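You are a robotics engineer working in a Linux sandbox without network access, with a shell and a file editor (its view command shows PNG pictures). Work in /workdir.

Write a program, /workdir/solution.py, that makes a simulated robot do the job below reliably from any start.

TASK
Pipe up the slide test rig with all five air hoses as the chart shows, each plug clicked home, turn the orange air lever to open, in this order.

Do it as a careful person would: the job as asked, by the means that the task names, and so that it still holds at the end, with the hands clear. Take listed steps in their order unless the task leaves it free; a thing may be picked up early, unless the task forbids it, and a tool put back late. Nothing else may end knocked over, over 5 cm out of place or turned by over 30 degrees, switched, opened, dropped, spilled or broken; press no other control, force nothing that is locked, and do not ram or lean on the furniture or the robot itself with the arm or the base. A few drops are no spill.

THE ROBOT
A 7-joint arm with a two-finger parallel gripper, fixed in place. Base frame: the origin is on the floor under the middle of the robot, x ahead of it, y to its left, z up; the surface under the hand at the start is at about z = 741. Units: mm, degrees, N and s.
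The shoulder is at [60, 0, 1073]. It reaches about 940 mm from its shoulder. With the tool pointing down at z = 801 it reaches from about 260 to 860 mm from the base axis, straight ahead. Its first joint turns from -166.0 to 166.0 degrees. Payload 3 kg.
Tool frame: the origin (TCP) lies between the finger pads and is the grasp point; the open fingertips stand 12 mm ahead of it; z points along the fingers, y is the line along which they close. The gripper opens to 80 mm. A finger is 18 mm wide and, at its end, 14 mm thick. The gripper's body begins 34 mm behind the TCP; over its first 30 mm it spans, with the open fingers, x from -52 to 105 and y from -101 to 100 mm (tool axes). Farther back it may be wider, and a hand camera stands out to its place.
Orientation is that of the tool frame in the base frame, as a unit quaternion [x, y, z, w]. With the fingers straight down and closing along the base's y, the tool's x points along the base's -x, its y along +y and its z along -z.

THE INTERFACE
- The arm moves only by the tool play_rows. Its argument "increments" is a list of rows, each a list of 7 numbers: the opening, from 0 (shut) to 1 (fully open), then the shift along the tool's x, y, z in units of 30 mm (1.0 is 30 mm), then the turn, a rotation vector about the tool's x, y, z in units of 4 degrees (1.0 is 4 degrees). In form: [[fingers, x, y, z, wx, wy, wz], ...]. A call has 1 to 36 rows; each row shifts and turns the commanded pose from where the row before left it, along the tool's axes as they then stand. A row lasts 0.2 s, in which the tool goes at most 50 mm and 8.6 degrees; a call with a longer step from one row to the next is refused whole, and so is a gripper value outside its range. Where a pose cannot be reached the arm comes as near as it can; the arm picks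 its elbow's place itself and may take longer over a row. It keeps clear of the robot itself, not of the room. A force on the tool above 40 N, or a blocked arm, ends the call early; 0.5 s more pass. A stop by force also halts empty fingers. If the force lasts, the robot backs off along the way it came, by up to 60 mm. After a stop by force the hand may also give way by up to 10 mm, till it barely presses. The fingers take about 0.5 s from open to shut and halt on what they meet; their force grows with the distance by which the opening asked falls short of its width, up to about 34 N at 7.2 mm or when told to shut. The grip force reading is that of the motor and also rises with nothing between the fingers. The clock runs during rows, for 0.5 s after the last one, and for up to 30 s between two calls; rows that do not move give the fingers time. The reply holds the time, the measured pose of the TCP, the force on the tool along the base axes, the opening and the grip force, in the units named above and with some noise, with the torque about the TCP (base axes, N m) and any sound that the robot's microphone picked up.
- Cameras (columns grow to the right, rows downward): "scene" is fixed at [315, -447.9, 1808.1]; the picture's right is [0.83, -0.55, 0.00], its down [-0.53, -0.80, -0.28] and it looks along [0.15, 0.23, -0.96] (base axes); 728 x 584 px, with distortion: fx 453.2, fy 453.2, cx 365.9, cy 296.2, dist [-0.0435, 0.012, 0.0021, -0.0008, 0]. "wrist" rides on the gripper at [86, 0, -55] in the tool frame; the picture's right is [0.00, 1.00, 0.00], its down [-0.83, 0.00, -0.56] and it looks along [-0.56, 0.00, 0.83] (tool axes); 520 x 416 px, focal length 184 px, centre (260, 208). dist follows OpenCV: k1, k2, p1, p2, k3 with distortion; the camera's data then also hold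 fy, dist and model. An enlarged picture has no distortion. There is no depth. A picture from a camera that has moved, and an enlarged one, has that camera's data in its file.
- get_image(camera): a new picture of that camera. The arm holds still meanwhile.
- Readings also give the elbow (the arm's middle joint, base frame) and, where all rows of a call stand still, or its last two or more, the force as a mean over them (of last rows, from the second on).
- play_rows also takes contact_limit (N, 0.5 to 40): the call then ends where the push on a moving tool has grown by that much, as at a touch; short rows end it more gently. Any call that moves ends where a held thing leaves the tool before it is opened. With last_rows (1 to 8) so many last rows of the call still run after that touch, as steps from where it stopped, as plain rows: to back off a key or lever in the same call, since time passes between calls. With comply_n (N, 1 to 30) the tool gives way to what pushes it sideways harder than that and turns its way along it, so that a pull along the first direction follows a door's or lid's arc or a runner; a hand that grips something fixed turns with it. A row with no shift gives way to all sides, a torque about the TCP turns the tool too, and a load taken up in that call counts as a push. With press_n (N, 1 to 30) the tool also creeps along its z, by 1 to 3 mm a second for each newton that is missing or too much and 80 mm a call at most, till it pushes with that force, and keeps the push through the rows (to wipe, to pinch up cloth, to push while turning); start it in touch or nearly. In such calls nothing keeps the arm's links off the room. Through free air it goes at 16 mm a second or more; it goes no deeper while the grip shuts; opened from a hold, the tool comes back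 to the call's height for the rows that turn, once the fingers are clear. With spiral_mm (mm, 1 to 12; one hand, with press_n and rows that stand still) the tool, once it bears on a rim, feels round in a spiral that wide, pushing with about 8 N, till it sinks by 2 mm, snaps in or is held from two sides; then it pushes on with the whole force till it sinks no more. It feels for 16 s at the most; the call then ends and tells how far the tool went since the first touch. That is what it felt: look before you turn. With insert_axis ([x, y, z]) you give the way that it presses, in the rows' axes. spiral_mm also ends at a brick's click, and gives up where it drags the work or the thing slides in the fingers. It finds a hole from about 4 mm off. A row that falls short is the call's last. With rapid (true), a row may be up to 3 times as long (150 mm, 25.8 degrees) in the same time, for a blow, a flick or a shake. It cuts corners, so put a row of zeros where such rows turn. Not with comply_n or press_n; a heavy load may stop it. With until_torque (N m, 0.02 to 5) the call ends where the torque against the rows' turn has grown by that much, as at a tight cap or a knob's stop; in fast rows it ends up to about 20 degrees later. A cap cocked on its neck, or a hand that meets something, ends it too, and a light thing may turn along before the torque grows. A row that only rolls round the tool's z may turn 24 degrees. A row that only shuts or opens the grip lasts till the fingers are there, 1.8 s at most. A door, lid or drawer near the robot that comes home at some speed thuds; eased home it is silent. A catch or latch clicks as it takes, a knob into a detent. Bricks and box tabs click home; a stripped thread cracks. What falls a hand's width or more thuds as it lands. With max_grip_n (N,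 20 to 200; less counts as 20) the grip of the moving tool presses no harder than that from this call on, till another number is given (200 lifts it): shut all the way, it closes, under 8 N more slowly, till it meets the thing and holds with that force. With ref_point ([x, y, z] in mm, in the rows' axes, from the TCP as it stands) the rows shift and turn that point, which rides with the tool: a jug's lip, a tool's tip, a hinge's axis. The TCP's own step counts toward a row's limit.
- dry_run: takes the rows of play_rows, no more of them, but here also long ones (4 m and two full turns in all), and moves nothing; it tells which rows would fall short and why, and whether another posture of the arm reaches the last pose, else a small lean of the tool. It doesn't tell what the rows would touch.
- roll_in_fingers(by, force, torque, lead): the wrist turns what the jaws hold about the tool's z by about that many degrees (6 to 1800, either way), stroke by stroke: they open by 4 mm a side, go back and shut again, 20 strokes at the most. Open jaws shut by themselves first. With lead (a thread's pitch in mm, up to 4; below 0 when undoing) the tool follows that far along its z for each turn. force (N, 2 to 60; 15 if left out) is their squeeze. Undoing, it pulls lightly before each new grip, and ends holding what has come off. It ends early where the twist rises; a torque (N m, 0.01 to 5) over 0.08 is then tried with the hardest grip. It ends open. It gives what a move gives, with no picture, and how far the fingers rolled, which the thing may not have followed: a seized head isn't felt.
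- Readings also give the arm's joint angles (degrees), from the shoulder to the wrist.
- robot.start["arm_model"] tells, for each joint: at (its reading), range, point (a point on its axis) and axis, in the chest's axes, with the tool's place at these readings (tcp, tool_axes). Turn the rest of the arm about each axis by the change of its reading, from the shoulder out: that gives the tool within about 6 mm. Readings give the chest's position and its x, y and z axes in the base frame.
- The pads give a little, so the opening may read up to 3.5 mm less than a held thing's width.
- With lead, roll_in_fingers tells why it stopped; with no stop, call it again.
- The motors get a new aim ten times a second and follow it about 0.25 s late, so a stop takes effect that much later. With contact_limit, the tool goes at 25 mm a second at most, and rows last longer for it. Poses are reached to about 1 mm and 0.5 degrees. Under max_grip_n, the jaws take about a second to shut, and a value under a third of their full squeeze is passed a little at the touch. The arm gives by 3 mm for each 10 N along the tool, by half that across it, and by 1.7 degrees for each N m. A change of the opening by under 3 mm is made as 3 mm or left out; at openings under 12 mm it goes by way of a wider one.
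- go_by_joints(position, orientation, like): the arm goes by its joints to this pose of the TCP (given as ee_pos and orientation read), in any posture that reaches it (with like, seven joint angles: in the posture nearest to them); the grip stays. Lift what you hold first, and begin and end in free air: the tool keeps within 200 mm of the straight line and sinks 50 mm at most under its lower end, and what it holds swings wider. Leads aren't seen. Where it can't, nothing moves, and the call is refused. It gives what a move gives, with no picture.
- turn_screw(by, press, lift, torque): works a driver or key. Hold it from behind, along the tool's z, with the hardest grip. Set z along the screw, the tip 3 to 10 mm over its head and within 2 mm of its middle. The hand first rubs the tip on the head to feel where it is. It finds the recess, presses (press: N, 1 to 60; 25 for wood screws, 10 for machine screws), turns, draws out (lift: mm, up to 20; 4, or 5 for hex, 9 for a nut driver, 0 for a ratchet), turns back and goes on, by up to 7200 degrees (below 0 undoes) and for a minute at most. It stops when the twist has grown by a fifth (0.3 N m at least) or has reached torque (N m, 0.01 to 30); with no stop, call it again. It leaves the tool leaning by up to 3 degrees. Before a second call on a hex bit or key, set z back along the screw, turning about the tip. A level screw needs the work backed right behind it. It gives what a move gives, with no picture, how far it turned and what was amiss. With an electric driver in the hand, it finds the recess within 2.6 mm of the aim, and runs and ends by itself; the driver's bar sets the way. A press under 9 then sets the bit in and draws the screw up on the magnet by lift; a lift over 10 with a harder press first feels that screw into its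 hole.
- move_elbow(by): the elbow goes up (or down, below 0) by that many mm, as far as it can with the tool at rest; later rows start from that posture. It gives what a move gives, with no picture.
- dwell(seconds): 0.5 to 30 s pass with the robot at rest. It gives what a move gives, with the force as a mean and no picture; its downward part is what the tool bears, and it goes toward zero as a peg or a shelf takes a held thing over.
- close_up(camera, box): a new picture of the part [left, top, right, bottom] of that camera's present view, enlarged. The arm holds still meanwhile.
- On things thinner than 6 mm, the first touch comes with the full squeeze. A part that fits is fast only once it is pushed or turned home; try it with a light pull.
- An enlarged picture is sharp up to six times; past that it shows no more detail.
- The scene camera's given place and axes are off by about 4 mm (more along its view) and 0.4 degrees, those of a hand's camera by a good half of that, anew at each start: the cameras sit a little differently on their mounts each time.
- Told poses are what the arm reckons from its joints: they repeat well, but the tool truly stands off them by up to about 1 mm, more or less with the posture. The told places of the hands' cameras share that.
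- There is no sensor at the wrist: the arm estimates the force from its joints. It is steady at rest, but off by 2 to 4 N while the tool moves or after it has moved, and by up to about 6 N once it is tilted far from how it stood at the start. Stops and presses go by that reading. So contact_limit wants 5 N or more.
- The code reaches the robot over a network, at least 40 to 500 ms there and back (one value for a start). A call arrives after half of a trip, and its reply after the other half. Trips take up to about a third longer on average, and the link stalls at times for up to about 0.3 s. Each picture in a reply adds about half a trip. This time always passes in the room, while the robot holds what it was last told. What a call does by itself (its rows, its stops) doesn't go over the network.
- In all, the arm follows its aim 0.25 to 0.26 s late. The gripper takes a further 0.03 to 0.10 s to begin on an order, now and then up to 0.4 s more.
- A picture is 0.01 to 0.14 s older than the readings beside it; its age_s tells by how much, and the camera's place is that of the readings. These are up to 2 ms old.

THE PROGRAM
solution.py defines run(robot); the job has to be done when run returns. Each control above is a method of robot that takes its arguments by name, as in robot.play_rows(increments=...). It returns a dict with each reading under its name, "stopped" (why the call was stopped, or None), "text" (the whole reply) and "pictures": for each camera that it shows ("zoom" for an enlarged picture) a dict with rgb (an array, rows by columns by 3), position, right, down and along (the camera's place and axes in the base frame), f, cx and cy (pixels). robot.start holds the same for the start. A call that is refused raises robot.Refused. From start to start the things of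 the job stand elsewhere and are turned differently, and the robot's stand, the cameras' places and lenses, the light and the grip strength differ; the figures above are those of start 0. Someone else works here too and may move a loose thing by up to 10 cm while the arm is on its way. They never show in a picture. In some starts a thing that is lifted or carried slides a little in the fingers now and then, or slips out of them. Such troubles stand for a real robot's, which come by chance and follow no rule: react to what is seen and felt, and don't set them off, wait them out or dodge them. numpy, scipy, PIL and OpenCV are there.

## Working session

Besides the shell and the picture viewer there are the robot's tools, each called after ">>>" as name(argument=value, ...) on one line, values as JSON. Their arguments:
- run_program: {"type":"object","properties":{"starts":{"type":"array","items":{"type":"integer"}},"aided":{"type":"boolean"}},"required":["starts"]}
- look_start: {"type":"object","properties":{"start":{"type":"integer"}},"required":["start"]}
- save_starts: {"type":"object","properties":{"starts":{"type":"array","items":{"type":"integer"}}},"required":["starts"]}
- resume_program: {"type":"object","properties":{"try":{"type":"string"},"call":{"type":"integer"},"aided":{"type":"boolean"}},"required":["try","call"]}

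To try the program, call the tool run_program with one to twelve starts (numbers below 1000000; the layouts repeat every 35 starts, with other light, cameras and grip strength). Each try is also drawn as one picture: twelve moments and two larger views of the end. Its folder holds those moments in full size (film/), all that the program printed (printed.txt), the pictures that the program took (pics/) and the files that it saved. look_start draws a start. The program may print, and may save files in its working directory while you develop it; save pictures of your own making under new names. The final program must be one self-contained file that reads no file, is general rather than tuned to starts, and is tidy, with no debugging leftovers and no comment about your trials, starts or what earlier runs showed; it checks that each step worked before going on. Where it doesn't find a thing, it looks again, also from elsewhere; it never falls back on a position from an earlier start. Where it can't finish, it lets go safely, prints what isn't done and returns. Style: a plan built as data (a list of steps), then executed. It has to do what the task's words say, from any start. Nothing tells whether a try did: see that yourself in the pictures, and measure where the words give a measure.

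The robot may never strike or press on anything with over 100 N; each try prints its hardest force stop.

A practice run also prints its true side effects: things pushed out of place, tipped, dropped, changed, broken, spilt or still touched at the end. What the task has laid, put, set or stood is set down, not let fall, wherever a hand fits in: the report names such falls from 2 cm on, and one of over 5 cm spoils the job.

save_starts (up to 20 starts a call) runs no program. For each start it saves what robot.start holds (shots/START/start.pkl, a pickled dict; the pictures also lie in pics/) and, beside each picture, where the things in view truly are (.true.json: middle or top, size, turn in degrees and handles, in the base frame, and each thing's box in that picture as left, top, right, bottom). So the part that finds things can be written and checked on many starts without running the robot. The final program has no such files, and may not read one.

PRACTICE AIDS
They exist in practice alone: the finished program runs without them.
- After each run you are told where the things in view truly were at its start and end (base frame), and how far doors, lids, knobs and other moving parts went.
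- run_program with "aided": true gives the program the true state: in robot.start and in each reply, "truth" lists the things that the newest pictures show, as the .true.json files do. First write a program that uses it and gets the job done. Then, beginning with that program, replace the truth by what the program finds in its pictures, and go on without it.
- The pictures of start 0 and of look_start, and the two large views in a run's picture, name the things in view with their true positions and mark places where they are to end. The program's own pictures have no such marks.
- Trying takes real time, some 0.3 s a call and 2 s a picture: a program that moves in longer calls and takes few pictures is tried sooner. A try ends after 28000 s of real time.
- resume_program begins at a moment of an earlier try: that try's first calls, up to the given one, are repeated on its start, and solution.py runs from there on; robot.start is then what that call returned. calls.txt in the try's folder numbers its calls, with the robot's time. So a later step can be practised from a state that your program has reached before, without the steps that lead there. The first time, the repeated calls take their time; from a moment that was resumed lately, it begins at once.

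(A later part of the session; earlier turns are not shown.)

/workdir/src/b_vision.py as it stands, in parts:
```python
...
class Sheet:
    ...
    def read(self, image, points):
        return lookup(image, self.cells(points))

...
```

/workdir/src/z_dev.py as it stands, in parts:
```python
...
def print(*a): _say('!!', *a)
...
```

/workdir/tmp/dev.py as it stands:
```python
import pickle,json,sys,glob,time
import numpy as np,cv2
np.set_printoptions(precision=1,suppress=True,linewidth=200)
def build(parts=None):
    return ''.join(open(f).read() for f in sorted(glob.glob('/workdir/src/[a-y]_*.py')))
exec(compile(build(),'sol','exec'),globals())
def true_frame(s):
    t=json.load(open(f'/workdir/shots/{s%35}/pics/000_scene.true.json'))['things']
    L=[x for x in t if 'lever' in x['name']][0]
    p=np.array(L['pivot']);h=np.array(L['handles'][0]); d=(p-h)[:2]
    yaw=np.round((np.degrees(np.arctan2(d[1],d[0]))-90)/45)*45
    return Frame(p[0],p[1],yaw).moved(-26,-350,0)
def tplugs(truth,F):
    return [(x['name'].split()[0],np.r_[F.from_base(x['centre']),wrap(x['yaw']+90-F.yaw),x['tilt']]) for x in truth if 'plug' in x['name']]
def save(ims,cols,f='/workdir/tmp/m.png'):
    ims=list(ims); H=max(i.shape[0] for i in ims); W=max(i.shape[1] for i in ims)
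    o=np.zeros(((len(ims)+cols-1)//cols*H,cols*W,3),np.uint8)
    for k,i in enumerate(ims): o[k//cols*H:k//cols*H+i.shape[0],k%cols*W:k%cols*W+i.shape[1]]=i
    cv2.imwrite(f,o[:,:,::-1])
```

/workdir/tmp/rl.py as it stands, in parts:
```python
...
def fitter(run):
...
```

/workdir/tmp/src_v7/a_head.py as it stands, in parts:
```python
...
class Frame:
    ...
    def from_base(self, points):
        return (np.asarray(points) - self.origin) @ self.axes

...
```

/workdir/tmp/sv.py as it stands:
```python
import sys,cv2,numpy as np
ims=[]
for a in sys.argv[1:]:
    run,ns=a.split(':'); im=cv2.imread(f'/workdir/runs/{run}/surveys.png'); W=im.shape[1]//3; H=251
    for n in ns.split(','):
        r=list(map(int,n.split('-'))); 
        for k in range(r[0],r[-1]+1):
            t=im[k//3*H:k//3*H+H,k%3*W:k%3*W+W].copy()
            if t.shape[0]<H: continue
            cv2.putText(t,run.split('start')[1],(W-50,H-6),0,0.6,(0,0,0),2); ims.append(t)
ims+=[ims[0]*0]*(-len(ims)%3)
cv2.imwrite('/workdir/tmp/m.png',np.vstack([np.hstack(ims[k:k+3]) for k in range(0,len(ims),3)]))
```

>>> run_program(starts=[63,65,66,69,70,71,77,87,88,89,94,96], aided=true)

```text
start 63: the program ran to its end; ended at 418 s after 247 calls; force stops 0; side effects: none; picture: runs/040_start63/film.png
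truly, at the start (base frame, mm): red air hose middle [385.0, 254.0, 743.0]; red hose plug middle [529.0, 149.0, 748.0], turned -119.0 degrees; red hose plug middle [550.0, 187.0, 748.0], turned -119.0 degrees; yellow air hose middle [403.0, 446.0, 744.0]; yellow hose plug middle [497.0, 352.0, 748.0], turned -136.0 degrees; yellow hose plug middle [528.0, 383.0, 748.0], turned -136.0 degrees; blue air hose middle [378.0, 590.0, 745.0]; blue hose plug middle [419.0, 495.0, 748.0], turned -144.0 degrees; blue hose plug middle [455.0, 521.0, 748.0], turned -144.0 degrees; yellow air hose middle [605.0, 172.0, 744.0]; yellow hose plug middle [531.0, 288.0, 748.0], turned 24.0 degrees; yellow hose plug middle [571.0, 306.0, 748.0], turned 24.0 degrees; blue air hose middle [735.0, 208.0, 745.0]; blue hose plug middle [666.0, 284.0, 748.0], turned 30.0 degrees; blue hose plug middle [704.0, 306.0, 748.0], turned 30.0 degrees; orange air lever middle [483.0, 629.0, 836.0], turned to 0.0 degrees (shut 0.0, open 90.0)
truly, at the end (base frame, mm): red air hose middle [433.0, 409.0, 755.0]; red hose plug middle [676.0, 379.0, 783.0], turned -45.0 degrees; red hose plug middle [429.0, 627.0, 782.0], turned -45.0 degrees; yellow air hose middle [493.0, 399.0, 756.0]; yellow hose plug middle [652.0, 404.0, 782.0], turned -45.0 degrees; yellow hose plug middle [500.0, 556.0, 782.0], turned -45.0 degrees; blue air hose middle [515.0, 411.0, 764.0]; blue hose plug middle [627.0, 429.0, 782.0], turned -45.0 degrees; blue hose plug middle [556.0, 500.0, 782.0], turned -45.0 degrees; yellow air hose middle [697.0, 191.0, 756.0]; yellow hose plug middle [701.0, 355.0, 782.0], turned -45.0 degrees; yellow hose plug middle [853.0, 203.0, 782.0], turned -45.0 degrees; blue air hose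 middle [717.0, 223.0, 762.0]; blue hose plug middle [797.0, 259.0, 783.0], turned 141.0 degrees; blue hose plug middle [726.0, 330.0, 782.0], turned 139.0 degrees; orange air lever middle [431.0, 629.0, 836.0], turned to 90.0 degrees (shut 0.0, open 90.0)
truly, parts that move: orange air lever turns from 0 (shut) to 90 (open) degrees: 0 at the start, 0 to 90 on the way, 90 at the end
PAIRS OK [417s c247] !! done | surveys 14 tugs 2 setbacks 0 pops 0 lay 0 hang 0 stray 0

start 65: the program ran to its end; ended at 1390 s after 867 calls; force stops 1, the hardest at 40 N; side effects: ah red hose is still touched; picture: runs/040_start65/film.png
truly, at the start (base frame, mm): red air hose middle [385.0, 108.0, 743.0]; red hose plug middle [511.0, -17.0, 747.0], turned -127.0 degrees; red hose plug middle [539.0, 19.0, 748.0], turned -127.0 degrees; yellow air hose middle [325.0, 432.0, 745.0]; yellow hose plug middle [372.0, 304.0, 748.0], turned -152.0 degrees; yellow hose plug middle [410.0, 323.0, 748.0], turned -153.0 degrees; blue air hose middle [312.0, 511.0, 745.0]; blue hose plug middle [365.0, 423.0, 749.0], turned -134.0 degrees; blue hose plug middle [398.0, 453.0, 748.0], turned -136.0 degrees; yellow air hose middle [613.0, 168.0, 744.0]; yellow hose plug middle [548.0, 258.0, 748.0], turned 65.0 degrees; yellow hose plug middle [567.0, 298.0, 748.0], turned 65.0 degrees; blue air hose middle [755.0, 99.0, 744.0]; blue hose plug middle [654.0, 117.0, 748.0], turned 68.0 degrees; blue hose plug middle [670.0, 158.0, 748.0], turned 68.0 degrees; orange air lever middle [412.0, 558.0, 836.0], turned to 0.0 degrees (shut 0.0, open 90.0)
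truly, at the end (base frame, mm): red air hose middle [513.0, 65.0, 755.0]; red hose plug middle [607.0, 305.0, 784.0], turned -39.0 degrees; yellow air hose middle [406.0, 380.0, 756.0]; yellow hose plug middle [581.0, 334.0, 781.0], turned -46.0 degrees; yellow hose plug middle [429.0, 485.0, 782.0], turned -45.0 degrees; blue air hose middle [442.0, 353.0, 771.0]; blue hose plug middle [556.0, 358.0, 782.0], turned -45.0 degrees; blue hose plug middle [486.0, 429.0, 782.0], turned -45.0 degrees; yellow air hose middle [649.0, 162.0, 759.0]; yellow hose plug middle [631.0, 284.0, 782.0], turned -45.0 degrees; yellow hose plug middle [782.0, 132.0, 781.0], turned -44.0 degrees; blue air hose middle [616.0, 168.0, 766.0]; blue hose plug middle [655.0, 259.0, 782.0], turned -45.0 degrees; blue hose plug middle [726.0, 189.0, 782.0], turned -45.0 degrees; orange air lever middle [412.0, 558.0, 836.0], turned to 0.0 degrees (shut 0.0, open 90.0)
truly, parts that move: orange air lever turns from 0 (shut) to 90 (open) degrees: 0 at the start, 0 to 0 on the way, 0 at the end
PAIRS [('blue', 'A2', 'SHUT A'), ('blue', 'B2', 'SHUT B'), ('red', '?', 'P'), ('yellow', 'A4', 'OPEN A'), ('yellow', 'B4', 'OPEN B')] [1390s c867] !! Not done: connect red P AIR; check_hoses; open_lever | surveys 68 tugs 23 setbacks 41 pops 2 lay 1 hang 4 stray 0

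start 66: the program ran to its end; ended at 400 s after 270 calls; force stops 0; side effects: none; picture: runs/040_start66/film.png
truly, at the start (base frame, mm): red air hose middle [392.0, 322.0, 744.0]; red hose plug middle [506.0, 185.0, 748.0], turned -133.0 degrees; red hose plug middle [536.0, 217.0, 748.0], turned -133.0 degrees; yellow air hose middle [400.0, 521.0, 744.0]; yellow hose plug middle [392.0, 384.0, 748.0], turned -174.0 degrees; yellow hose plug middle [436.0, 388.0, 748.0], turned -174.0 degrees; blue air hose middle [502.0, 457.0, 745.0]; blue hose plug middle [521.0, 355.0, 748.0], turned -158.0 degrees; blue hose plug middle [562.0, 372.0, 748.0], turned -158.0 degrees; yellow air hose middle [685.0, 181.0, 745.0]; yellow hose plug middle [626.0, 306.0, 748.0], turned 22.0 degrees; yellow hose plug middle [668.0, 317.0, 748.0], turned 16.0 degrees; blue air hose middle [691.0, 102.0, 745.0]; blue hose plug middle [603.0, 162.0, 748.0], turned 44.0 degrees; blue hose plug middle [625.0, 169.0, 749.0], turned 63.0 degrees; orange air lever middle [483.0, 629.0, 836.0], turned to 0.0 degrees (shut 0.0, open 90.0)
truly, at the end (base frame, mm): red air hose middle [448.0, 405.0, 754.0]; red hose plug middle [676.0, 379.0, 782.0], turned -45.0 degrees; red hose plug middle [429.0, 627.0, 782.0], turned -45.0 degrees; yellow air hose middle [493.0, 404.0, 756.0]; yellow hose plug middle [652.0, 404.0, 782.0], turned -45.0 degrees; yellow hose plug middle [500.0, 556.0, 783.0], turned -45.0 degrees; blue air hose middle [552.0, 394.0, 781.0]; blue hose plug middle [556.0, 500.0, 782.0], turned -50.0 degrees; blue hose plug middle [627.0, 429.0, 783.0], turned -35.0 degrees; yellow air hose middle [716.0, 204.0, 757.0]; yellow hose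 plug middle [701.0, 354.0, 782.0], turned -44.0 degrees; yellow hose plug middle [853.0, 202.0, 783.0], turned -44.0 degrees; blue air hose middle [713.0, 217.0, 759.0]; blue hose plug middle [726.0, 330.0, 782.0], turned -45.0 degrees; blue hose plug middle [797.0, 259.0, 782.0], turned -45.0 degrees; orange air lever middle [431.0, 629.0, 836.0], turned to 90.0 degrees (shut 0.0, open 90.0)
truly, parts that move: orange air lever turns from 0 (shut) to 90 (open) degrees: 0 at the start, 0 to 90 on the way, 90 at the end
PAIRS OK [400s c270] !! done | surveys 16 tugs 2 setbacks 1 pops 0 lay 0 hang 0 stray 0

start 69: the program ran to its end; ended at 795 s after 443 calls; force stops 0; side effects: none; picture: runs/040_start69/film.png
truly, at the start (base frame, mm): red air hose middle [402.0, 185.0, 744.0]; red hose plug middle [534.0, 65.0, 748.0], turned -125.0 degrees; red hose plug middle [559.0, 101.0, 748.0], turned -125.0 degrees; yellow air hose middle [452.0, 324.0, 744.0]; yellow hose plug middle [559.0, 236.0, 748.0], turned -120.0 degrees; yellow hose plug middle [581.0, 274.0, 748.0], turned -120.0 degrees; blue air hose middle [415.0, 467.0, 745.0]; blue hose plug middle [490.0, 395.0, 748.0], turned -122.0 degrees; blue hose plug middle [513.0, 433.0, 747.0], turned -123.0 degrees; yellow air hose middle [687.0, 112.0, 744.0]; yellow hose plug middle [632.0, 200.0, 748.0], turned 69.0 degrees; yellow hose plug middle [648.0, 241.0, 748.0], turned 69.0 degrees; blue air hose middle [790.0, 106.0, 744.0]; blue hose plug middle [690.0, 131.0, 749.0], turned 64.0 degrees; blue hose plug middle [709.0, 170.0, 748.0], turned 64.0 degrees; orange air lever middle [483.0, 558.0, 836.0], turned to 0.0 degrees (shut 0.0, open 90.0)
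truly, at the end (base frame, mm): red air hose middle [402.0, 185.0, 744.0]; red hose plug middle [559.0, 101.0, 748.0], turned -125.0 degrees; yellow air hose middle [452.0, 324.0, 744.0]; yellow hose plug middle [559.0, 236.0, 748.0], turned -120.0 degrees; yellow hose plug middle [581.0, 274.0, 748.0], turned -120.0 degrees; blue air hose middle [415.0, 467.0, 745.0]; blue hose plug middle [490.0, 395.0, 748.0], turned -122.0 degrees; blue hose plug middle [513.0, 433.0, 747.0], turned -123.0 degrees; yellow air hose middle [721.0, -54.0, 736.0]; yellow hose plug middle [655.0, -157.0, 598.0], turned 14.0 degrees; yellow hose plug middle [853.0, 132.0, 782.0], turned 133.0 degrees; blue air hose middle [793.0, 104.0, 745.0]; blue hose plug middle [693.0, 120.0, 749.0], turned 69.0 degrees; blue hose plug middle [710.0, 171.0, 749.0], turned 64.0 degrees; orange air lever middle [483.0, 558.0, 836.0], turned to 0.0 degrees (shut 0.0, open 90.0)
truly, parts that move: orange air lever turns from 0 (shut) to 90 (open) degrees: 0 at the start, 0 to 0 on the way, 0 at the end
PAIRS [('blue', '?', '?'), ('blue', '?', '?'), ('red', '?', '?'), ('yellow', '?', '?'), ('yellow', '?', 'OPEN B')] [795s c443] !! Not done: connect yellow B4 OPEN B; connect yellow A4 OPEN A; connect blue B2 SHUT B; connect blue A2 SHUT A; connect red P AIR; check_ | surveys 45 tugs 11 setbacks 34 pops 1 lay 0 hang 0 stray 0

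start 70: the program ran to its end; ended at 370 s after 243 calls; force stops 0; side effects: none; picture: runs/040_start70/film.png
truly, at the start (base frame, mm): red air hose middle [273.0, -316.0, 725.0]; red hose plug middle [312.0, -485.0, 748.0], turned -155.0 degrees; red hose plug middle [354.0, -469.0, 748.0], turned -159.0 degrees; yellow air hose middle [383.0, 83.0, 744.0]; yellow hose plug middle [415.0, -51.0, 748.0], turned -157.0 degrees; yellow hose plug middle [455.0, -34.0, 748.0], turned -157.0 degrees; blue air hose middle [548.0, 109.0, 744.0]; blue hose plug middle [505.0, 15.0, 748.0], turned 167.0 degrees; blue hose plug middle [548.0, 5.0, 748.0], turned 167.0 degrees; yellow air hose middle [478.0, -522.0, 745.0]; yellow hose plug middle [434.0, -391.0, 748.0], turned 9.0 degrees; yellow hose plug middle [477.0, -384.0, 748.0], turned 9.0 degrees; blue air hose middle [523.0, -586.0, 745.0]; blue hose plug middle [486.0, -490.0, 748.0], turned 9.0 degrees; blue hose plug middle [530.0, -483.0, 748.0], turned 9.0 degrees; orange air lever middle [636.0, 4.0, 836.0], turned to 0.0 degrees (shut 0.0, open 90.0)
truly, at the end (base frame, mm): red air hose middle [449.0, -152.0, 754.0]; red hose plug middle [597.0, -310.0, 782.0], turned -90.0 degrees; red hose plug middle [597.0, 40.0, 782.0], turned -90.0 degrees; yellow air hose middle [475.0, -156.0, 756.0]; yellow hose plug middle [597.0, -276.0, 782.0], turned -87.0 degrees; yellow hose plug middle [597.0, -60.0, 782.0], turned -90.0 degrees; blue air hose middle [568.0, -231.0, 784.0]; blue hose plug middle [597.0, -140.0, 782.0], turned -88.0 degrees; blue hose plug middle [597.0, -240.0, 783.0], turned 91.0 degrees; yellow air hose middle [487.0, -458.0, 761.0]; yellow hose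 plug middle [597.0, -345.0, 782.0], turned -90.0 degrees; yellow hose plug middle [597.0, -560.0, 782.0], turned -90.0 degrees; blue air hose middle [503.0, -439.0, 761.0]; blue hose plug middle [597.0, -380.0, 782.0], turned -90.0 degrees; blue hose plug middle [597.0, -480.0, 783.0], turned -90.0 degrees; orange air lever middle [599.0, 40.0, 836.0], turned to 90.0 degrees (shut 0.0, open 90.0)
truly, parts that move: orange air lever turns from 0 (shut) to 90 (open) degrees: 0 at the start, 0 to 90 on the way, 90 at the end
PAIRS OK [370s c243] !! done | surveys 15 tugs 1 setbacks 2 pops 0 lay 0 hang 0 stray 0

start 71: the program ran to its end; ended at 459 s after 315 calls; force stops 0; side effects: none; picture: runs/040_start71/film.png
truly, at the start (base frame, mm): red air hose middle [369.0, -240.0, 744.0]; red hose plug middle [351.0, -418.0, 748.0], turned -179.0 degrees; red hose plug middle [395.0, -416.0, 748.0], turned -179.0 degrees; yellow air hose middle [396.0, -42.0, 744.0]; yellow hose plug middle [432.0, -171.0, 748.0], turned -170.0 degrees; yellow hose plug middle [448.0, -169.0, 748.0], turned -162.0 degrees; blue air hose middle [488.0, 151.0, 744.0]; blue hose plug middle [501.0, 48.0, 748.0], turned -161.0 degrees; blue hose plug middle [542.0, 62.0, 748.0], turned -161.0 degrees; yellow air hose middle [469.0, -459.0, 744.0]; yellow hose plug middle [413.0, -333.0, 748.0], turned 13.0 degrees; yellow hose plug middle [454.0, -323.0, 748.0], turned 10.0 degrees; blue air hose middle [523.0, -488.0, 747.0]; blue hose plug middle [535.0, -386.0, 748.0], turned -17.0 degrees; blue hose plug middle [578.0, -399.0, 746.0], turned -23.0 degrees; orange air lever middle [636.0, 54.0, 836.0], turned to 0.0 degrees (shut 0.0, open 90.0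)
truly, at the end (base frame, mm): red air hose middle [467.0, -100.0, 754.0]; red hose plug middle [597.0, -260.0, 782.0], turned -90.0 degrees; red hose plug middle [597.0, 90.0, 782.0], turned -90.0 degrees; yellow air hose middle [474.0, -109.0, 761.0]; yellow hose plug middle [597.0, -225.0, 782.0], turned -91.0 degrees; yellow hose plug middle [597.0, -10.0, 782.0], turned -90.0 degrees; blue air hose middle [504.0, -121.0, 768.0]; blue hose plug middle [597.0, -190.0, 782.0], turned -89.0 degrees; blue hose plug middle [597.0, -90.0, 782.0], turned -89.0 degrees; yellow air hose middle [518.0, -385.0, 757.0]; yellow hose plug middle [597.0, -295.0, 782.0], turned -90.0 degrees; yellow hose plug middle [597.0, -510.0, 782.0], turned -90.0 degrees; blue air hose middle [511.0, -372.0, 773.0]; blue hose plug middle [597.0, -330.0, 783.0], turned -86.0 degrees; blue hose plug middle [597.0, -430.0, 782.0], turned -90.0 degrees; orange air lever middle [599.0, 90.0, 836.0], turned to 90.0 degrees (shut 0.0, open 90.0)
truly, parts that move: orange air lever turns from 0 (shut) to 90 (open) degrees: 0 at the start, 0 to 90 on the way, 90 at the end
PAIRS OK [459s c315] !! done | surveys 19 tugs 6 setbacks 3 pops 0 lay 1 hang 0 stray 0

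start 77: the program ran to its end; ended at 466 s after 272 calls; force stops 1, the hardest at 40 N; side effects: none; picture: runs/040_start77/film.png
truly, at the start (base frame, mm): red air hose middle [277.0, 298.0, 744.0]; red hose plug middle [419.0, 191.0, 748.0], turned -119.0 degrees; red hose plug middle [440.0, 229.0, 748.0], turned -120.0 degrees; yellow air hose middle [253.0, 513.0, 744.0]; yellow hose plug middle [312.0, 389.0, 748.0], turned -145.0 degrees; yellow hose plug middle [348.0, 413.0, 748.0], turned -145.0 degrees; blue air hose middle [237.0, 592.0, 746.0]; blue hose plug middle [323.0, 529.0, 748.0], turned -123.0 degrees; blue hose plug middle [334.0, 570.0, 748.0], turned -112.0 degrees; yellow air hose middle [582.0, 206.0, 744.0]; yellow hose plug middle [467.0, 283.0, 748.0], turned 47.0 degrees; yellow hose plug middle [497.0, 315.0, 748.0], turned 47.0 degrees; blue air hose middle [664.0, 257.0, 744.0]; blue hose plug middle [564.0, 278.0, 748.0], turned 66.0 degrees; blue hose plug middle [581.0, 319.0, 748.0], turned 66.0 degrees; orange air lever middle [377.0, 664.0, 836.0], turned to 0.0 degrees (shut 0.0, open 90.0)
truly, at the end (base frame, mm): red air hose middle [327.0, 446.0, 754.0]; red hose plug middle [570.0, 415.0, 783.0], turned -45.0 degrees; red hose plug middle [323.0, 662.0, 782.0], turned -45.0 degrees; yellow air hose middle [374.0, 443.0, 756.0]; yellow hose plug middle [546.0, 440.0, 782.0], turned -45.0 degrees; yellow hose plug middle [394.0, 592.0, 782.0], turned -45.0 degrees; blue air hose middle [405.0, 461.0, 766.0]; blue hose plug middle [521.0, 464.0, 782.0], turned -45.0 degrees; blue hose plug middle [450.0, 535.0, 783.0], turned -45.0 degrees; yellow air hose middle [642.0, 252.0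, 762.0]; yellow hose plug middle [595.0, 390.0, 782.0], turned -44.0 degrees; yellow hose plug middle [747.0, 238.0, 783.0], turned -46.0 degrees; blue air hose middle [629.0, 252.0, 783.0]; blue hose plug middle [691.0, 295.0, 782.0], turned 135.0 degrees; blue hose plug middle [620.0, 365.0, 783.0], turned -41.0 degrees; orange air lever middle [325.0, 664.0, 836.0], turned to 90.0 degrees (shut 0.0, open 90.0)
truly, parts that move: orange air lever turns from 0 (shut) to 90 (open) degrees: 0 at the start, 0 to 90 on the way, 90 at the end
PAIRS OK [466s c272] !! done | surveys 15 tugs 3 setbacks 0 pops 0 lay 0 hang 0 stray 0

start 87: the program ran to its end; ended at 496 s after 340 calls; force stops 0; side effects: none; picture: runs/040_start87/film.png
truly, at the start (base frame, mm): red air hose middle [422.0, 284.0, 744.0]; red hose plug middle [505.0, 139.0, 748.0], turned -162.0 degrees; red hose plug middle [547.0, 153.0, 748.0], turned -162.0 degrees; yellow air hose middle [324.0, 545.0, 744.0]; yellow hose plug middle [443.0, 474.0, 748.0], turned -112.0 degrees; yellow hose plug middle [459.0, 515.0, 748.0], turned -112.0 degrees; blue air hose middle [281.0, 622.0, 745.0]; blue hose plug middle [372.0, 572.0, 748.0], turned -106.0 degrees; blue hose plug middle [384.0, 614.0, 748.0], turned -106.0 degrees; yellow air hose middle [628.0, 244.0, 744.0]; yellow hose plug middle [503.0, 303.0, 748.0], turned 56.0 degrees; yellow hose plug middle [528.0, 339.0, 748.0], turned 56.0 degrees; blue air hose middle [678.0, 310.0, 744.0]; blue hose plug middle [591.0, 365.0, 748.0], turned 46.0 degrees; blue hose plug middle [621.0, 396.0, 746.0], turned 46.0 degrees; orange air lever middle [412.0, 700.0, 836.0], turned to 0.0 degrees (shut 0.0, open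 90.0)
truly, at the end (base frame, mm): red air hose middle [390.0, 464.0, 753.0]; red hose plug middle [606.0, 450.0, 782.0], turned -46.0 degrees; red hose plug middle [358.0, 698.0, 782.0], turned -45.0 degrees; yellow air hose middle [411.0, 472.0, 758.0]; yellow hose plug middle [581.0, 475.0, 782.0], turned -45.0 degrees; yellow hose plug middle [429.0, 627.0, 783.0], turned -44.0 degrees; blue air hose middle [446.0, 476.0, 766.0]; blue hose plug middle [556.0, 500.0, 782.0], turned -39.0 degrees; blue hose plug middle [485.0, 570.0, 782.0], turned -45.0 degrees; yellow air hose middle [652.0, 278.0, 758.0]; yellow hose plug middle [630.0, 425.0, 782.0], turned -45.0 degrees; yellow hose plug middle [782.0, 274.0, 782.0], turned -45.0 degrees; blue air hose middle [640.0, 312.0, 764.0]; blue hose plug middle [655.0, 401.0, 782.0], turned -45.0 degrees; blue hose plug middle [726.0, 330.0, 782.0], turned -44.0 degrees; orange air lever middle [360.0, 700.0, 836.0], turned to 90.0 degrees (shut 0.0, open 90.0)
truly, parts that move: orange air lever turns from 0 (shut) to 90 (open) degrees: 0 at the start, 0 to 90 on the way, 90 at the end
PAIRS OK [496s c340] !! done | surveys 23 tugs 6 setbacks 8 pops 0 lay 0 hang 0 stray 0

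start 88: the program ran to its end; ended at 448 s after 290 calls; force stops 0; side effects: none; picture: runs/040_start88/film.png
truly, at the start (base frame, mm): red air hose middle [305.0, 312.0, 746.0]; red hose plug middle [435.0, 222.0, 748.0], turned -141.0 degrees; red hose plug middle [469.0, 250.0, 748.0], turned -141.0 degrees; yellow air hose middle [325.0, 433.0, 744.0]; yellow hose plug middle [371.0, 303.0, 748.0], turned -151.0 degrees; yellow hose plug middle [410.0, 324.0, 748.0], turned -151.0 degrees; blue air hose middle [223.0, 530.0, 745.0]; blue hose plug middle [307.0, 473.0, 749.0], turned -109.0 degrees; blue hose plug middle [331.0, 523.0, 748.0], turned -106.0 degrees; yellow air hose middle [558.0, 153.0, 744.0]; yellow hose plug middle [511.0, 282.0, 748.0], turned 11.0 degrees; yellow hose plug middle [554.0, 291.0, 748.0], turned 11.0 degrees; blue air hose middle [736.0, 118.0, 744.0]; blue hose plug middle [642.0, 144.0, 748.0], turned 73.0 degrees; blue hose plug middle [655.0, 186.0, 748.0], turned 73.0 degrees; orange air lever middle [377.0, 594.0, 836.0], turned to 0.0 degrees (shut 0.0, open 90.0)
truly, at the end (base frame, mm): red air hose middle [360.0, 390.0, 761.0]; red hose plug middle [570.0, 344.0, 782.0], turned -45.0 degrees; red hose plug middle [323.0, 591.0, 782.0], turned -46.0 degrees; yellow air hose middle [398.0, 416.0, 757.0]; yellow hose plug middle [546.0, 369.0, 782.0], turned -45.0 degrees; yellow hose plug middle [394.0, 521.0, 782.0], turned -45.0 degrees; blue air hose middle [413.0, 365.0, 763.0]; blue hose plug middle [521.0, 393.0, 782.0], turned -45.0 degrees; blue hose plug middle [450.0, 464.0, 783.0], turned -44.0 degrees; yellow air hose middle [594.0, 178.0, 761.0]; yellow hose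 plug middle [595.0, 319.0, 782.0], turned -45.0 degrees; yellow hose plug middle [746.0, 168.0, 782.0], turned -48.0 degrees; blue air hose middle [578.0, 202.0, 765.0]; blue hose plug middle [620.0, 294.0, 783.0], turned -46.0 degrees; blue hose plug middle [691.0, 224.0, 783.0], turned -45.0 degrees; orange air lever middle [325.0, 594.0, 836.0], turned to 90.0 degrees (shut 0.0, open 90.0)
truly, parts that move: orange air lever turns from 0 (shut) to 90 (open) degrees: 0 at the start, 0 to 90 on the way, 90 at the end
PAIRS OK [448s c290] !! done | surveys 17 tugs 2 setbacks 1 pops 0 lay 2 hang 0 stray 0

start 89: the program ran to its end; ended at 675 s after 428 calls; force stops 1, the hardest at 44 N; side effects: none; picture: runs/040_start89/film.png
truly, at the start (base frame, mm): red air hose middle [366.0, -110.0, 747.0]; red hose plug middle [425.0, -201.0, 748.0], turned 178.0 degrees; red hose plug middle [469.0, -202.0, 748.0], turned 178.0 degrees; yellow air hose middle [374.0, 60.0, 744.0]; yellow hose plug middle [391.0, -77.0, 748.0], turned -164.0 degrees; yellow hose plug middle [433.0, -65.0, 748.0], turned -164.0 degrees; blue air hose middle [578.0, 77.0, 744.0]; blue hose plug middle [528.0, -4.0, 748.0], turned 146.0 degrees; blue hose plug middle [565.0, -29.0, 748.0], turned 146.0 degrees; yellow air hose middle [535.0, -398.0, 744.0]; yellow hose plug middle [510.0, -263.0, 748.0], turned 1.0 degrees; yellow hose plug middle [554.0, -262.0, 748.0], turned 1.0 degrees; blue air hose middle [455.0, -439.0, 745.0]; blue hose plug middle [432.0, -338.0, 748.0], turned 0.0 degrees; blue hose plug middle [476.0, -338.0, 748.0], turned 0.0 degrees; orange air lever middle [636.0, 104.0, 836.0], turned to 0.0 degrees (shut 0.0, open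 90.0)
truly, at the end (base frame, mm): red air hose middle [482.0, -62.0, 760.0]; red hose plug middle [597.0, -210.0, 782.0], turned -89.0 degrees; red hose plug middle [597.0, 140.0, 782.0], turned -91.0 degrees; yellow air hose middle [480.0, -41.0, 754.0]; yellow hose plug middle [597.0, -175.0, 781.0], turned -91.0 degrees; yellow hose plug middle [597.0, 40.0, 782.0], turned -90.0 degrees; blue air hose middle [513.0, -66.0, 764.0]; blue hose plug middle [597.0, -40.0, 782.0], turned 88.0 degrees; blue hose plug middle [597.0, -140.0, 782.0], turned -92.0 degrees; yellow air hose middle [516.0, -356.0, 772.0]; yellow hose plug middle [597.0, -460.0, 782.0], turned 89.0 degrees; yellow hose plug middle [596.0, -245.0, 783.0], turned -88.0 degrees; blue air hose middle [509.0, -349.0, 766.0]; blue hose plug middle [597.0, -280.0, 782.0], turned 88.0 degrees; blue hose plug middle [597.0, -380.0, 782.0], turned 90.0 degrees; orange air lever middle [599.0, 140.0, 836.0], turned to 90.0 degrees (shut 0.0, open 90.0)
truly, parts that move: orange air lever turns from 0 (shut) to 90 (open) degrees: 0 at the start, 0 to 90 on the way, 90 at the end
PAIRS OK [674s c428] !! done | surveys 24 tugs 9 setbacks 4 pops 0 lay 1 hang 1 stray 0

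start 94: the program ran to its end; ended at 1446 s after 930 calls; force stops 0; side effects: none; picture: runs/040_start94/film.png
truly, at the start (base frame, mm): red air hose middle [443.0, 189.0, 744.0]; red hose plug middle [489.0, 17.0, 748.0], turned -158.0 degrees; red hose plug middle [530.0, 34.0, 748.0], turned -158.0 degrees; yellow air hose middle [423.0, 370.0, 744.0]; yellow hose plug middle [504.0, 258.0, 748.0], turned -135.0 degrees; yellow hose plug middle [535.0, 289.0, 748.0], turned -135.0 degrees; blue air hose middle [390.0, 478.0, 745.0]; blue hose plug middle [412.0, 381.0, 748.0], turned -162.0 degrees; blue hose plug middle [454.0, 394.0, 748.0], turned -162.0 degrees; yellow air hose middle [526.0, 74.0, 744.0]; yellow hose plug middle [449.0, 189.0, 748.0], turned 25.0 degrees; yellow hose plug middle [488.0, 207.0, 748.0], turned 25.0 degrees; blue air hose middle [672.0, 183.0, 744.0]; blue hose plug middle [581.0, 231.0, 748.0], turned 50.0 degrees; blue hose plug middle [610.0, 265.0, 747.0], turned 50.0 degrees; orange air lever middle [412.0, 558.0, 836.0], turned to 0.0 degrees (shut 0.0, open 90.0)
truly, at the end (base frame, mm): red air hose middle [443.0, 362.0, 765.0]; red hose plug middle [606.0, 309.0, 782.0], turned 135.0 degrees; red hose plug middle [358.0, 554.0, 782.0], turned -41.0 degrees; yellow air hose middle [433.0, 396.0, 761.0]; yellow hose plug middle [581.0, 334.0, 782.0], turned -45.0 degrees; yellow hose plug middle [429.0, 486.0, 782.0], turned -42.0 degrees; blue air hose middle [439.0, 358.0, 759.0]; blue hose plug middle [556.0, 358.0, 782.0], turned -45.0 degrees; blue hose plug middle [485.0, 429.0, 782.0], turned -45.0 degrees; yellow air hose middle [660.0, 48.0, 759.0]; yellow hose plug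 middle [783.0, 131.0, 783.0], turned 135.0 degrees; blue air hose middle [621.0, 171.0, 755.0]; blue hose plug middle [725.0, 188.0, 781.0], turned 136.0 degrees; blue hose plug middle [655.0, 259.0, 782.0], turned -64.0 degrees; orange air lever middle [412.0, 558.0, 836.0], turned to 0.0 degrees (shut 0.0, open 90.0)
truly, parts that move: orange air lever turns from 0 (shut) to 90 (open) degrees: 0 at the start, 0 to 0 on the way, 0 at the end
PAIRS [('blue', 'A2', 'SHUT A'), ('blue', 'B2', 'SHUT B'), ('red', 'AIR', 'P'), ('yellow', '?', 'OPEN B'), ('yellow', 'A4', 'OPEN A')] [1446s c930] !! Not done: connect red P AIR; check_hoses; open_lever | surveys 63 tugs 41 setbacks 32 pops 5 lay 3 hang 1 stray 0

start 96: the program ran to its end; ended at 497 s after 300 calls; force stops 0; side effects: none; picture: runs/040_start96/film.png
truly, at the start (base frame, mm): red air hose middle [449.0, 122.0, 669.0]; red hose plug middle [573.0, 74.0, 748.0], turned -95.0 degrees; red hose plug middle [581.0, 117.0, 749.0], turned -91.0 degrees; yellow air hose middle [440.0, 521.0, 745.0]; yellow hose plug middle [462.0, 385.0, 748.0], turned -160.0 degrees; yellow hose plug middle [502.0, 399.0, 748.0], turned -162.0 degrees; blue air hose middle [403.0, 543.0, 746.0]; blue hose plug middle [467.0, 459.0, 749.0], turned -135.0 degrees; blue hose plug middle [493.0, 498.0, 749.0], turned -137.0 degrees; yellow air hose middle [657.0, 228.0, 744.0]; yellow hose plug middle [554.0, 319.0, 748.0], turned 39.0 degrees; yellow hose plug middle [588.0, 347.0, 748.0], turned 39.0 degrees; blue air hose middle [802.0, 205.0, 744.0]; blue hose plug middle [707.0, 229.0, 748.0], turned 73.0 degrees; blue hose plug middle [720.0, 271.0, 748.0], turned 73.0 degrees; orange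 air lever middle [483.0, 629.0, 836.0], turned to 0.0 degrees (shut 0.0, open 90.0)
truly, at the end (base frame, mm): red air hose middle [447.0, 395.0, 756.0]; red hose plug middle [676.0, 379.0, 783.0], turned -45.0 degrees; red hose plug middle [429.0, 627.0, 782.0], turned -45.0 degrees; yellow air hose middle [472.0, 463.0, 760.0]; yellow hose plug middle [651.0, 405.0, 782.0], turned -48.0 degrees; yellow hose plug middle [499.0, 557.0, 782.0], turned -47.0 degrees; blue air hose middle [522.0, 409.0, 763.0]; blue hose plug middle [556.0, 500.0, 782.0], turned -46.0 degrees; blue hose plug middle [627.0, 429.0, 783.0], turned 127.0 degrees; yellow air hose middle [722.0, 192.0, 770.0]; yellow hose plug middle [701.0, 355.0, 782.0], turned -45.0 degrees; yellow hose plug middle [853.0, 203.0, 783.0], turned -45.0 degrees; blue air hose middle [696.0, 224.0, 766.0]; blue hose plug middle [726.0, 330.0, 782.0], turned -45.0 degrees; blue hose plug middle [797.0, 259.0, 783.0], turned -45.0 degrees; orange air lever middle [431.0, 629.0, 836.0], turned to 90.0 degrees (shut 0.0, open 90.0)
truly, parts that move: orange air lever turns from 0 (shut) to 90 (open) degrees: 0 at the start, 0 to 90 on the way, 90 at the end
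PAIRS OK [497s c300] !! done | surveys 17 tugs 4 setbacks 0 pops 0 lay 0 hang 0 stray 0
```

```bash
cd /workdir && cat tmp/brief.sh; tmp/brief.sh 040_start69 170 | head -70
```

```text
#!/bin/bash
# compact view of a run's log
grep -v "sight\|push True\|swing\|frame\|hose not whole\|hose length" /workdir/runs/$1/log.txt | sed -E 's/ j \[.*//; s/ +/ /g; s/\[ /[/g; s/(A2|A4|B2|B4|P|AIR|SHUT [AB]|OPEN [AB])\(-1[1234]\),?//g; s/\.[0-9]?([] ])/\1/g; s/stopped in row//; s/the force on the tool//' | cut -c1-${2:-150}
[23s c17] survey 0 b:(-85 194 -77),(-130 -137 109),(-42 203 -78),(-89 -122 108) y:(-82 -29 112),(-122 -46 114),(-106 44 -75),(-149 33 -75) r:(-288 -71 -79),(-245 -63 -80)
[23s c17] TUG yellow [array([-82.1, -28.8, 111])]
[32s c21] strand [0 -0] h -0
[39s c26] took cost 0 lag 0 [-156 -200 754 -84 0 ] open 17 dz 0 w 2.8
[39s c26] set down [-282 -416 760 -92 0 ]
[52s c35] survey 1 b:(-84 194 -77),(-135 -147 116),(-89 -123 110),(-42 203 -78) y:(-200 -244 106),(-149 33 -76),(-106 45 -74) r:(-288 -71 -79),(-244 -63 -79)
[52s c35] TUG yellow [array([-362.4, -409.4, -149])]
[59s c39] strand [1 2] h 2
[64s c42] play_rows  9:  changed by as much as was aske [] F [-0.6, 1.2, 1]
[66s c44] took cost 0 lag 0 [-300 -369 754 31 0 ] open 17 dz 0 w 2.5
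[66s c44] set down [-267 -175 760 68 0 ]
[78s c53] survey 2 b:(-84 194 -76),(-135 -147 116),(-89 -123 108),(-42 203 -78) y:(-197 -226 54),(-106 44 -74),(-149 33 -75) r:(-288 -71 -79),(-244 -63 -80)
[78s c53] TUG yellow [array([-368.7, -205.8, -177])]
[85s c57] strand [8 7] h 12
[92s c62] took cost 0 lag 0 [-317 -197 760 -1 0 ] open 17 dz -1 w 2.8
[92s c62] set down [-250 -334 760 -64 0 ]
[106s c73] survey 3 b:(-85 194 -76),(-135 -147 116),(-89 -123 108),(-42 203 -77) y:(-249 -261 66),(-106 44 -75),(-149 33 -75) r:(-288 -71 -79),(-245 -63 -79)
[106s c73] TUG yellow [array([-369.2, -298.1, 163])]
[113s c77] strand [1 3] h 4
[118s c80] play_rows  10:  changed by as much as was ask [] F [1.1, 1.5, 1]
[120s c82] took cost 0 lag 0 [-274 -298 754 24 0 ] open 17 dz 0 w 2.5
[120s c82] set down [-201 -172 760 -77 0 ]
[134s c93] survey 4 b:(-85 194 -75),(-135 -147 117),(-89 -123 108),(-42 203 -77) y:(-180 -211 -31),(-149 33 -75),(-106 44 -74) r:(-288 -72 -79),(-244 -64 -79)
[134s c93] PLUG yellow OPEN B [-180 -210 -31] cost 1 [-185 -207 757 -46 12 ] lag 0 wind -31
[146s c99] took cost 0 lag 0 [-184 -206 757 -32 12 ] open 21 dz 0 w 11.5
[160s c111] survey 5 b:(-84 194 -75),(-89 -122 108),(-135 -146 116),(-42 203 -78) y:(-149 33 -73),(-106 44 -74) r:(-288 -71 -79),(-244 -63 -79)
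[160s c111] PLUG yellow B4 [-367 -222 166] cost 1 [-363 -223 757 136 12 ] lag 0 wind 167
[168s c113] !! connect yellow B4 OPEN B: the yellow plug is not where it was expected
[173s c116] survey 6 b:(-85 194 -75),(-135 -147 116),(-89 -123 108),(-42 203 -78) y:(-149 33 -75),(-106 44 -74) r:(-288 -71 -80),(-244 -63 -79)
[173s c116] PLUG yellow B4 [-366 -221 162 ] cost 1 [-362 -222 757 132 12 ] lag 0 wind 162
[180s c118] !! connect yellow B4 OPEN B: the yellow plug is not where it was expected
[184s c121] survey 7 b:(-84 194 -76),(-135 -147 116),(-89 -123 109),(-42 203 -78) y:(-106 44 -74),(-149 33 -75) r:(-288 -71 -79),(-244 -63 -78)
[184s c121] PLUG yellow B4 [-367 -214 152] cost 0 [-362 -217 757 137 12 ] lag 0 wind 152
[191s c123] !! connect yellow B4 OPEN B: the yellow plug is not where it was expected
[191s c123] TIP HAND
[207s c129] survey 8 b:(-85 194 -77),(-136 -147 116),(-42 203 -78),(-89 -123 109) y:(-149 33 -74),(-106 44 -73) r:(-288 -71 -80),(-245 -64 -80)
[207s c129] PLUG yellow B4 [-370 -219 161 ] cost 1 [-365 -221 757 131 12 ] lag 0 wind 161
[213s c131] !! connect yellow B4 OPEN B: the yellow plug is not where it was expected
[218s c134] survey 9 b:(-85 194 -76),(-135 -147 116),(-89 -123 108),(-42 203 -77) y:(-149 33 -75),(-106 44 -73) r:(-288 -71 -80),(-245 -63 -80)
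[218s c134] PLUG yellow B4 [-369 -219 161 ] cost 1 [-365 -221 757 131 12 ] lag 0 wind 161
[225s c136] !! connect yellow B4 OPEN B: the yellow plug is not where it was expected
[230s c139] survey 10 b:(-85 194 -75),(-135 -147 117),(-89 -123 110),(-42 203 -78) y:(-106 44 -75),(-149 32 -75) r:(-288 -72 -79),(-244 -64 -79)
[230s c139] TUG yellow [array([-366.1, -213.7, 148 ])]
[237s c143] strand [4 7] h 10
[244s c148] took cost 0 lag 0 [-304 -229 759 -5 0 ] open 17 dz -3 w 2.2
[244s c148] set down [-253 -332 760 -43 0 ]
[256s c157] survey 11 b:(-84 195 -75),(-89 -122 108),(-135 -146 116),(-42 203 -78) y:(-149 33 -73),(-106 45 -74) r:(-288 -71 -79),(-245 -63 -79)
[256s c157] PLUG yellow B4 [-365 -309 -169] cost 2 [-359 -308 755 10 0 ] lag 180 wind 191
[261s c159] !! connect yellow B4 OPEN B: the yellow plug is not where it was expected
[264s c162] survey 12 b:(-85 194 -76),(-135 -146 116),(-89 -122 108),(-42 203 -78) y:(-149 33 -75),(-106 45 -74) r:(-288 -71 -80),(-244 -63 -80)
[264s c162] PLUG yellow B4 [-365 -308 -173] cost 2 [-359 -307 755 6 0 ] lag 180 wind 186
[270s c164] !! connect yellow B4 OPEN B: the yellow plug is not where it was expected
[273s c167] survey 13 b:(-84 194 -75),(-135 -147 116),(-89 -123 108),(-42 203 -77) y:(-149 33 -74),(-106 44 -74) r:(-288 -71 -79),(-244 -63 -79)
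[273s c167] PLUG yellow B4 [-366 -307 -177 ] cost 2 [-359 -306 755 3 0 ] lag 180 wind 183
[278s c169] !! connect yellow B4 OPEN B: the yellow plug is not where it was expected
[278s c169] TIP HAND
[292s c175] survey 14 b:(-85 194 -76),(-135 -147 117),(-89 -123 107),(-42 203 -79) y:(-149 33 -75),(-106 44 -75) r:(-288 -71 -80),(-245 -63 -79)
[292s c175] PLUG yellow B4 [-367 -308 -175 ] cost 2 [-360 -307 755 5 0 ] lag 180 wind 185
[297s c177] !! connect yellow B4 OPEN B: the yellow plug is not where it was expected
[300s c180] survey 15 b:(-85 194 -76),(-135 -147 116),(-89 -123 109),(-42 203 -77) y:(-106 44 -74),(-149 33 -74) r:(-288 -71 -79),(-245 -63 -79)
[300s c180] PLUG yellow B4 [-366 -307 -177 ] cost 2 [-359 -306 755 3 0 ] lag 180 wind 183
[305s c182] !! connect yellow B4 OPEN B: the yellow plug is not where it was expected
[308s c185] survey 16 b:(-85 194 -76),(-136 -147 117),(-89 -123 109),(-42 203 -77) y:(-149 33 -75),(-106 44 -74) r:(-288 -72 -79),(-245 -64 -79)
[308s c185] TUG yellow [array([-368.8, -298.1, 163])]
[316s c189] strand [4 14] h 14
[323s c194] took cost 0 lag 0 [-290 -292 763 -3 0 ] open 17 dz -2 w 2.2
[323s c194] set down [-260 -110 760 80 0 ]
[328s c195] !! connect yellow B4 OPEN B: the arm did not arrive (None)
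[342s c204] survey 17 b:(-85 194 -76),(-136 -146 115),(-89 -122 108),(-42 203 -77) y:(-149 33 -74),(-106 44 -75) r:(-288 -71 -79),(-245 -63 -80)
[342s c204] PLUG yellow B4 [-368 -265 158 ] cost 0 [-363 -267 757 143 12 ] lag 0 wind 158
```

```bash
cd /workdir && python3 tmp/sv.py 040_start69:0-8
```

```text
(no output)
```

View /workdir/tmp/m.png

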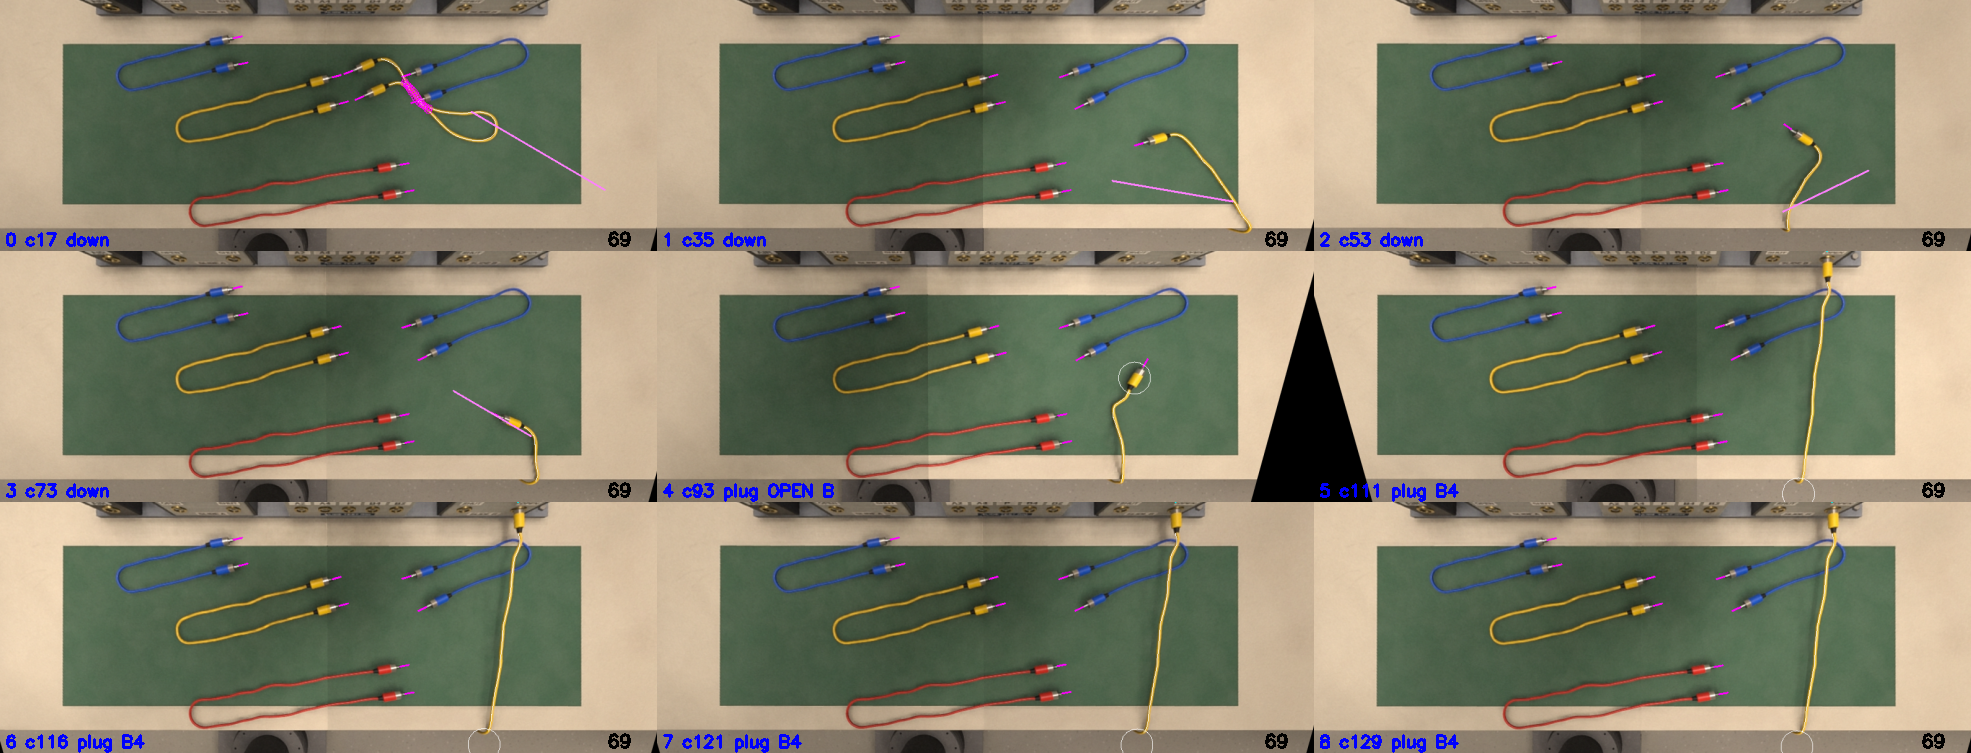

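```bash
cd /workdir && cat tmp/rl.py; python3 - <<'E'
exec(open('/workdir/tmp/rl.py').read())
np.set_printoptions(precision=1,suppress=True,linewidth=200)
f,_,log=fitter('040_start69')
for i in range(22,36):
    n,kw,r=log[i]
    if 'ee_pos' in r:
        print(i+1,n,len(kw.get('increments',[])),f.arm.frame.from_base(r['ee_pos']),np.array(r['contact_force'])@f.arm.frame.axes,r['grip_width'],r['time'], [l for l in r['text'].splitlines() if l.startswith('heard')])
E
ls runs/040_start69 runs/040_start69/film | head -40
```

```text
exec(open('/workdir/tmp/dev.py').read())
import re,os
def load(run):
    start,log=pickle.load(open(f'/workdir/runs/{run}/log.pkl','rb'))
    files=[f for f in sorted(glob.glob(f'/workdir/runs/{run}/pics/*.png'),key=lambda f:int(os.path.basename(f).split('_')[0])) if not os.path.basename(f).startswith('000')]
    k=0
    for name,kw,rep in log:
        for cam,p in rep['pictures'].items():
            p['file']=files[k]; k+=1
    assert k==len(files),(k,len(files))
    start['pictures']={c:{**json.load(open(f'/workdir/runs/{run}/pics/000_{c}.json')),'rgb':cv2.imread(f'/workdir/runs/{run}/pics/000_{c}.png')[:,:,::-1].copy()} for c in ('scene','wrist')}
    return start,log
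def pic(rep):
    p=list(rep['pictures'].values())[0]
    return {**p,'rgb':cv2.imread(p['file'])[:,:,::-1].copy()}
def text(run):
    f=f'/workdir/runs/{run}/log.txt'
    return open(f if os.path.exists(f) else f.replace('log.txt','printed.txt')).read()
class Dummy:
    class Refused(Exception): pass
    def __init__(s,start): s.start=start
def fitter(run):
    start,log=load(run); T=text(run)
    m=re.search(r'frame \[(.*?)\] (\S+) mount \[(.*?)\]',T); o=np.array(m[1].split(),float)
    f=Fitter(Dummy(start)); f.arm.frame=Frame(o[0],o[1],float(m[2]),o[2]); f.arm.mount=np.array(m[3].split(),float)
    calls={int(n):int(c) for c,n in re.findall(r'c(\d+)[^\]]*\] survey (\d+)',T)}
    def at(n):
        c=calls[n]; l,r=pic(log[c-2][2]),pic(log[c-1][2])
        f.scene=Scene(f.arm.view({**l,'rgb':np.hstack([l['rgb'],r['rgb']])}),TABLE_LOW,TABLE_HIGH,PORT_COLOURS)
        f.plugged={e.port:e for es in f.scene.ends.values() for e in es if e.port}
    return f,at,log
23 play_rows 6 [-156.8 -200.5  767.7] [0.3 0.1 1.6] 17.0 34.8 []
24 play_rows 9 [-156.8 -201.4  754.3] [ 0.3 -1.1  4.5] 17.0 37.3 []
25 play_rows 1 [-156.8 -201.4  754.3] [ 0.7 -1.1  4.3] 17.0 38.1 []
26 play_rows 1 [-156.3 -201.6  754.5] [ 0.6 -1.2  5.5] 2.8 39.2 []
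27 play_rows 15 [-284.2 -415.9  772.7] [ 0.4 -0.1  2.1] 2.8 42.8 []
28 play_rows 6 [-281.5 -415.5  760.3] [-0.6  0.1  2.1] 2.8 44.7 []
29 play_rows 1 [-281.5 -415.5  760.3] [-0.7  0.1  2.2] 19.8 45.8 []
30 play_rows 2 [-281.6 -414.8  794.1] [ 1.7 -0.   0. ] 19.8 46.8 []
32 play_rows 3 [-281.4 -415.3  868.7] [ 0.3  1.1 -0.6] 19.8 48.4 []
33 play_rows 13 [ -91.    30.3 1106.9] [ 1.1 -1.3  1.3] 19.8 51.6 []
36 play_rows 11 [-242.6 -333.4  886.7] [ 2.1 -0.1  1.8] 39.8 57.5 []
runs/040_start69:
calls.txt
film
film.png
log.pkl
log.txt
pics
printed.txt
solution.py
surveys.png

runs/040_start69/film:
00_0s.png
01_31s.png
02_70s.png
03_96s.png
04_125s.png
05_180s.png
06_230s.png
07_322s.png
08_403s.png
09_508s.png
10_715s.png
11_795s.png
```

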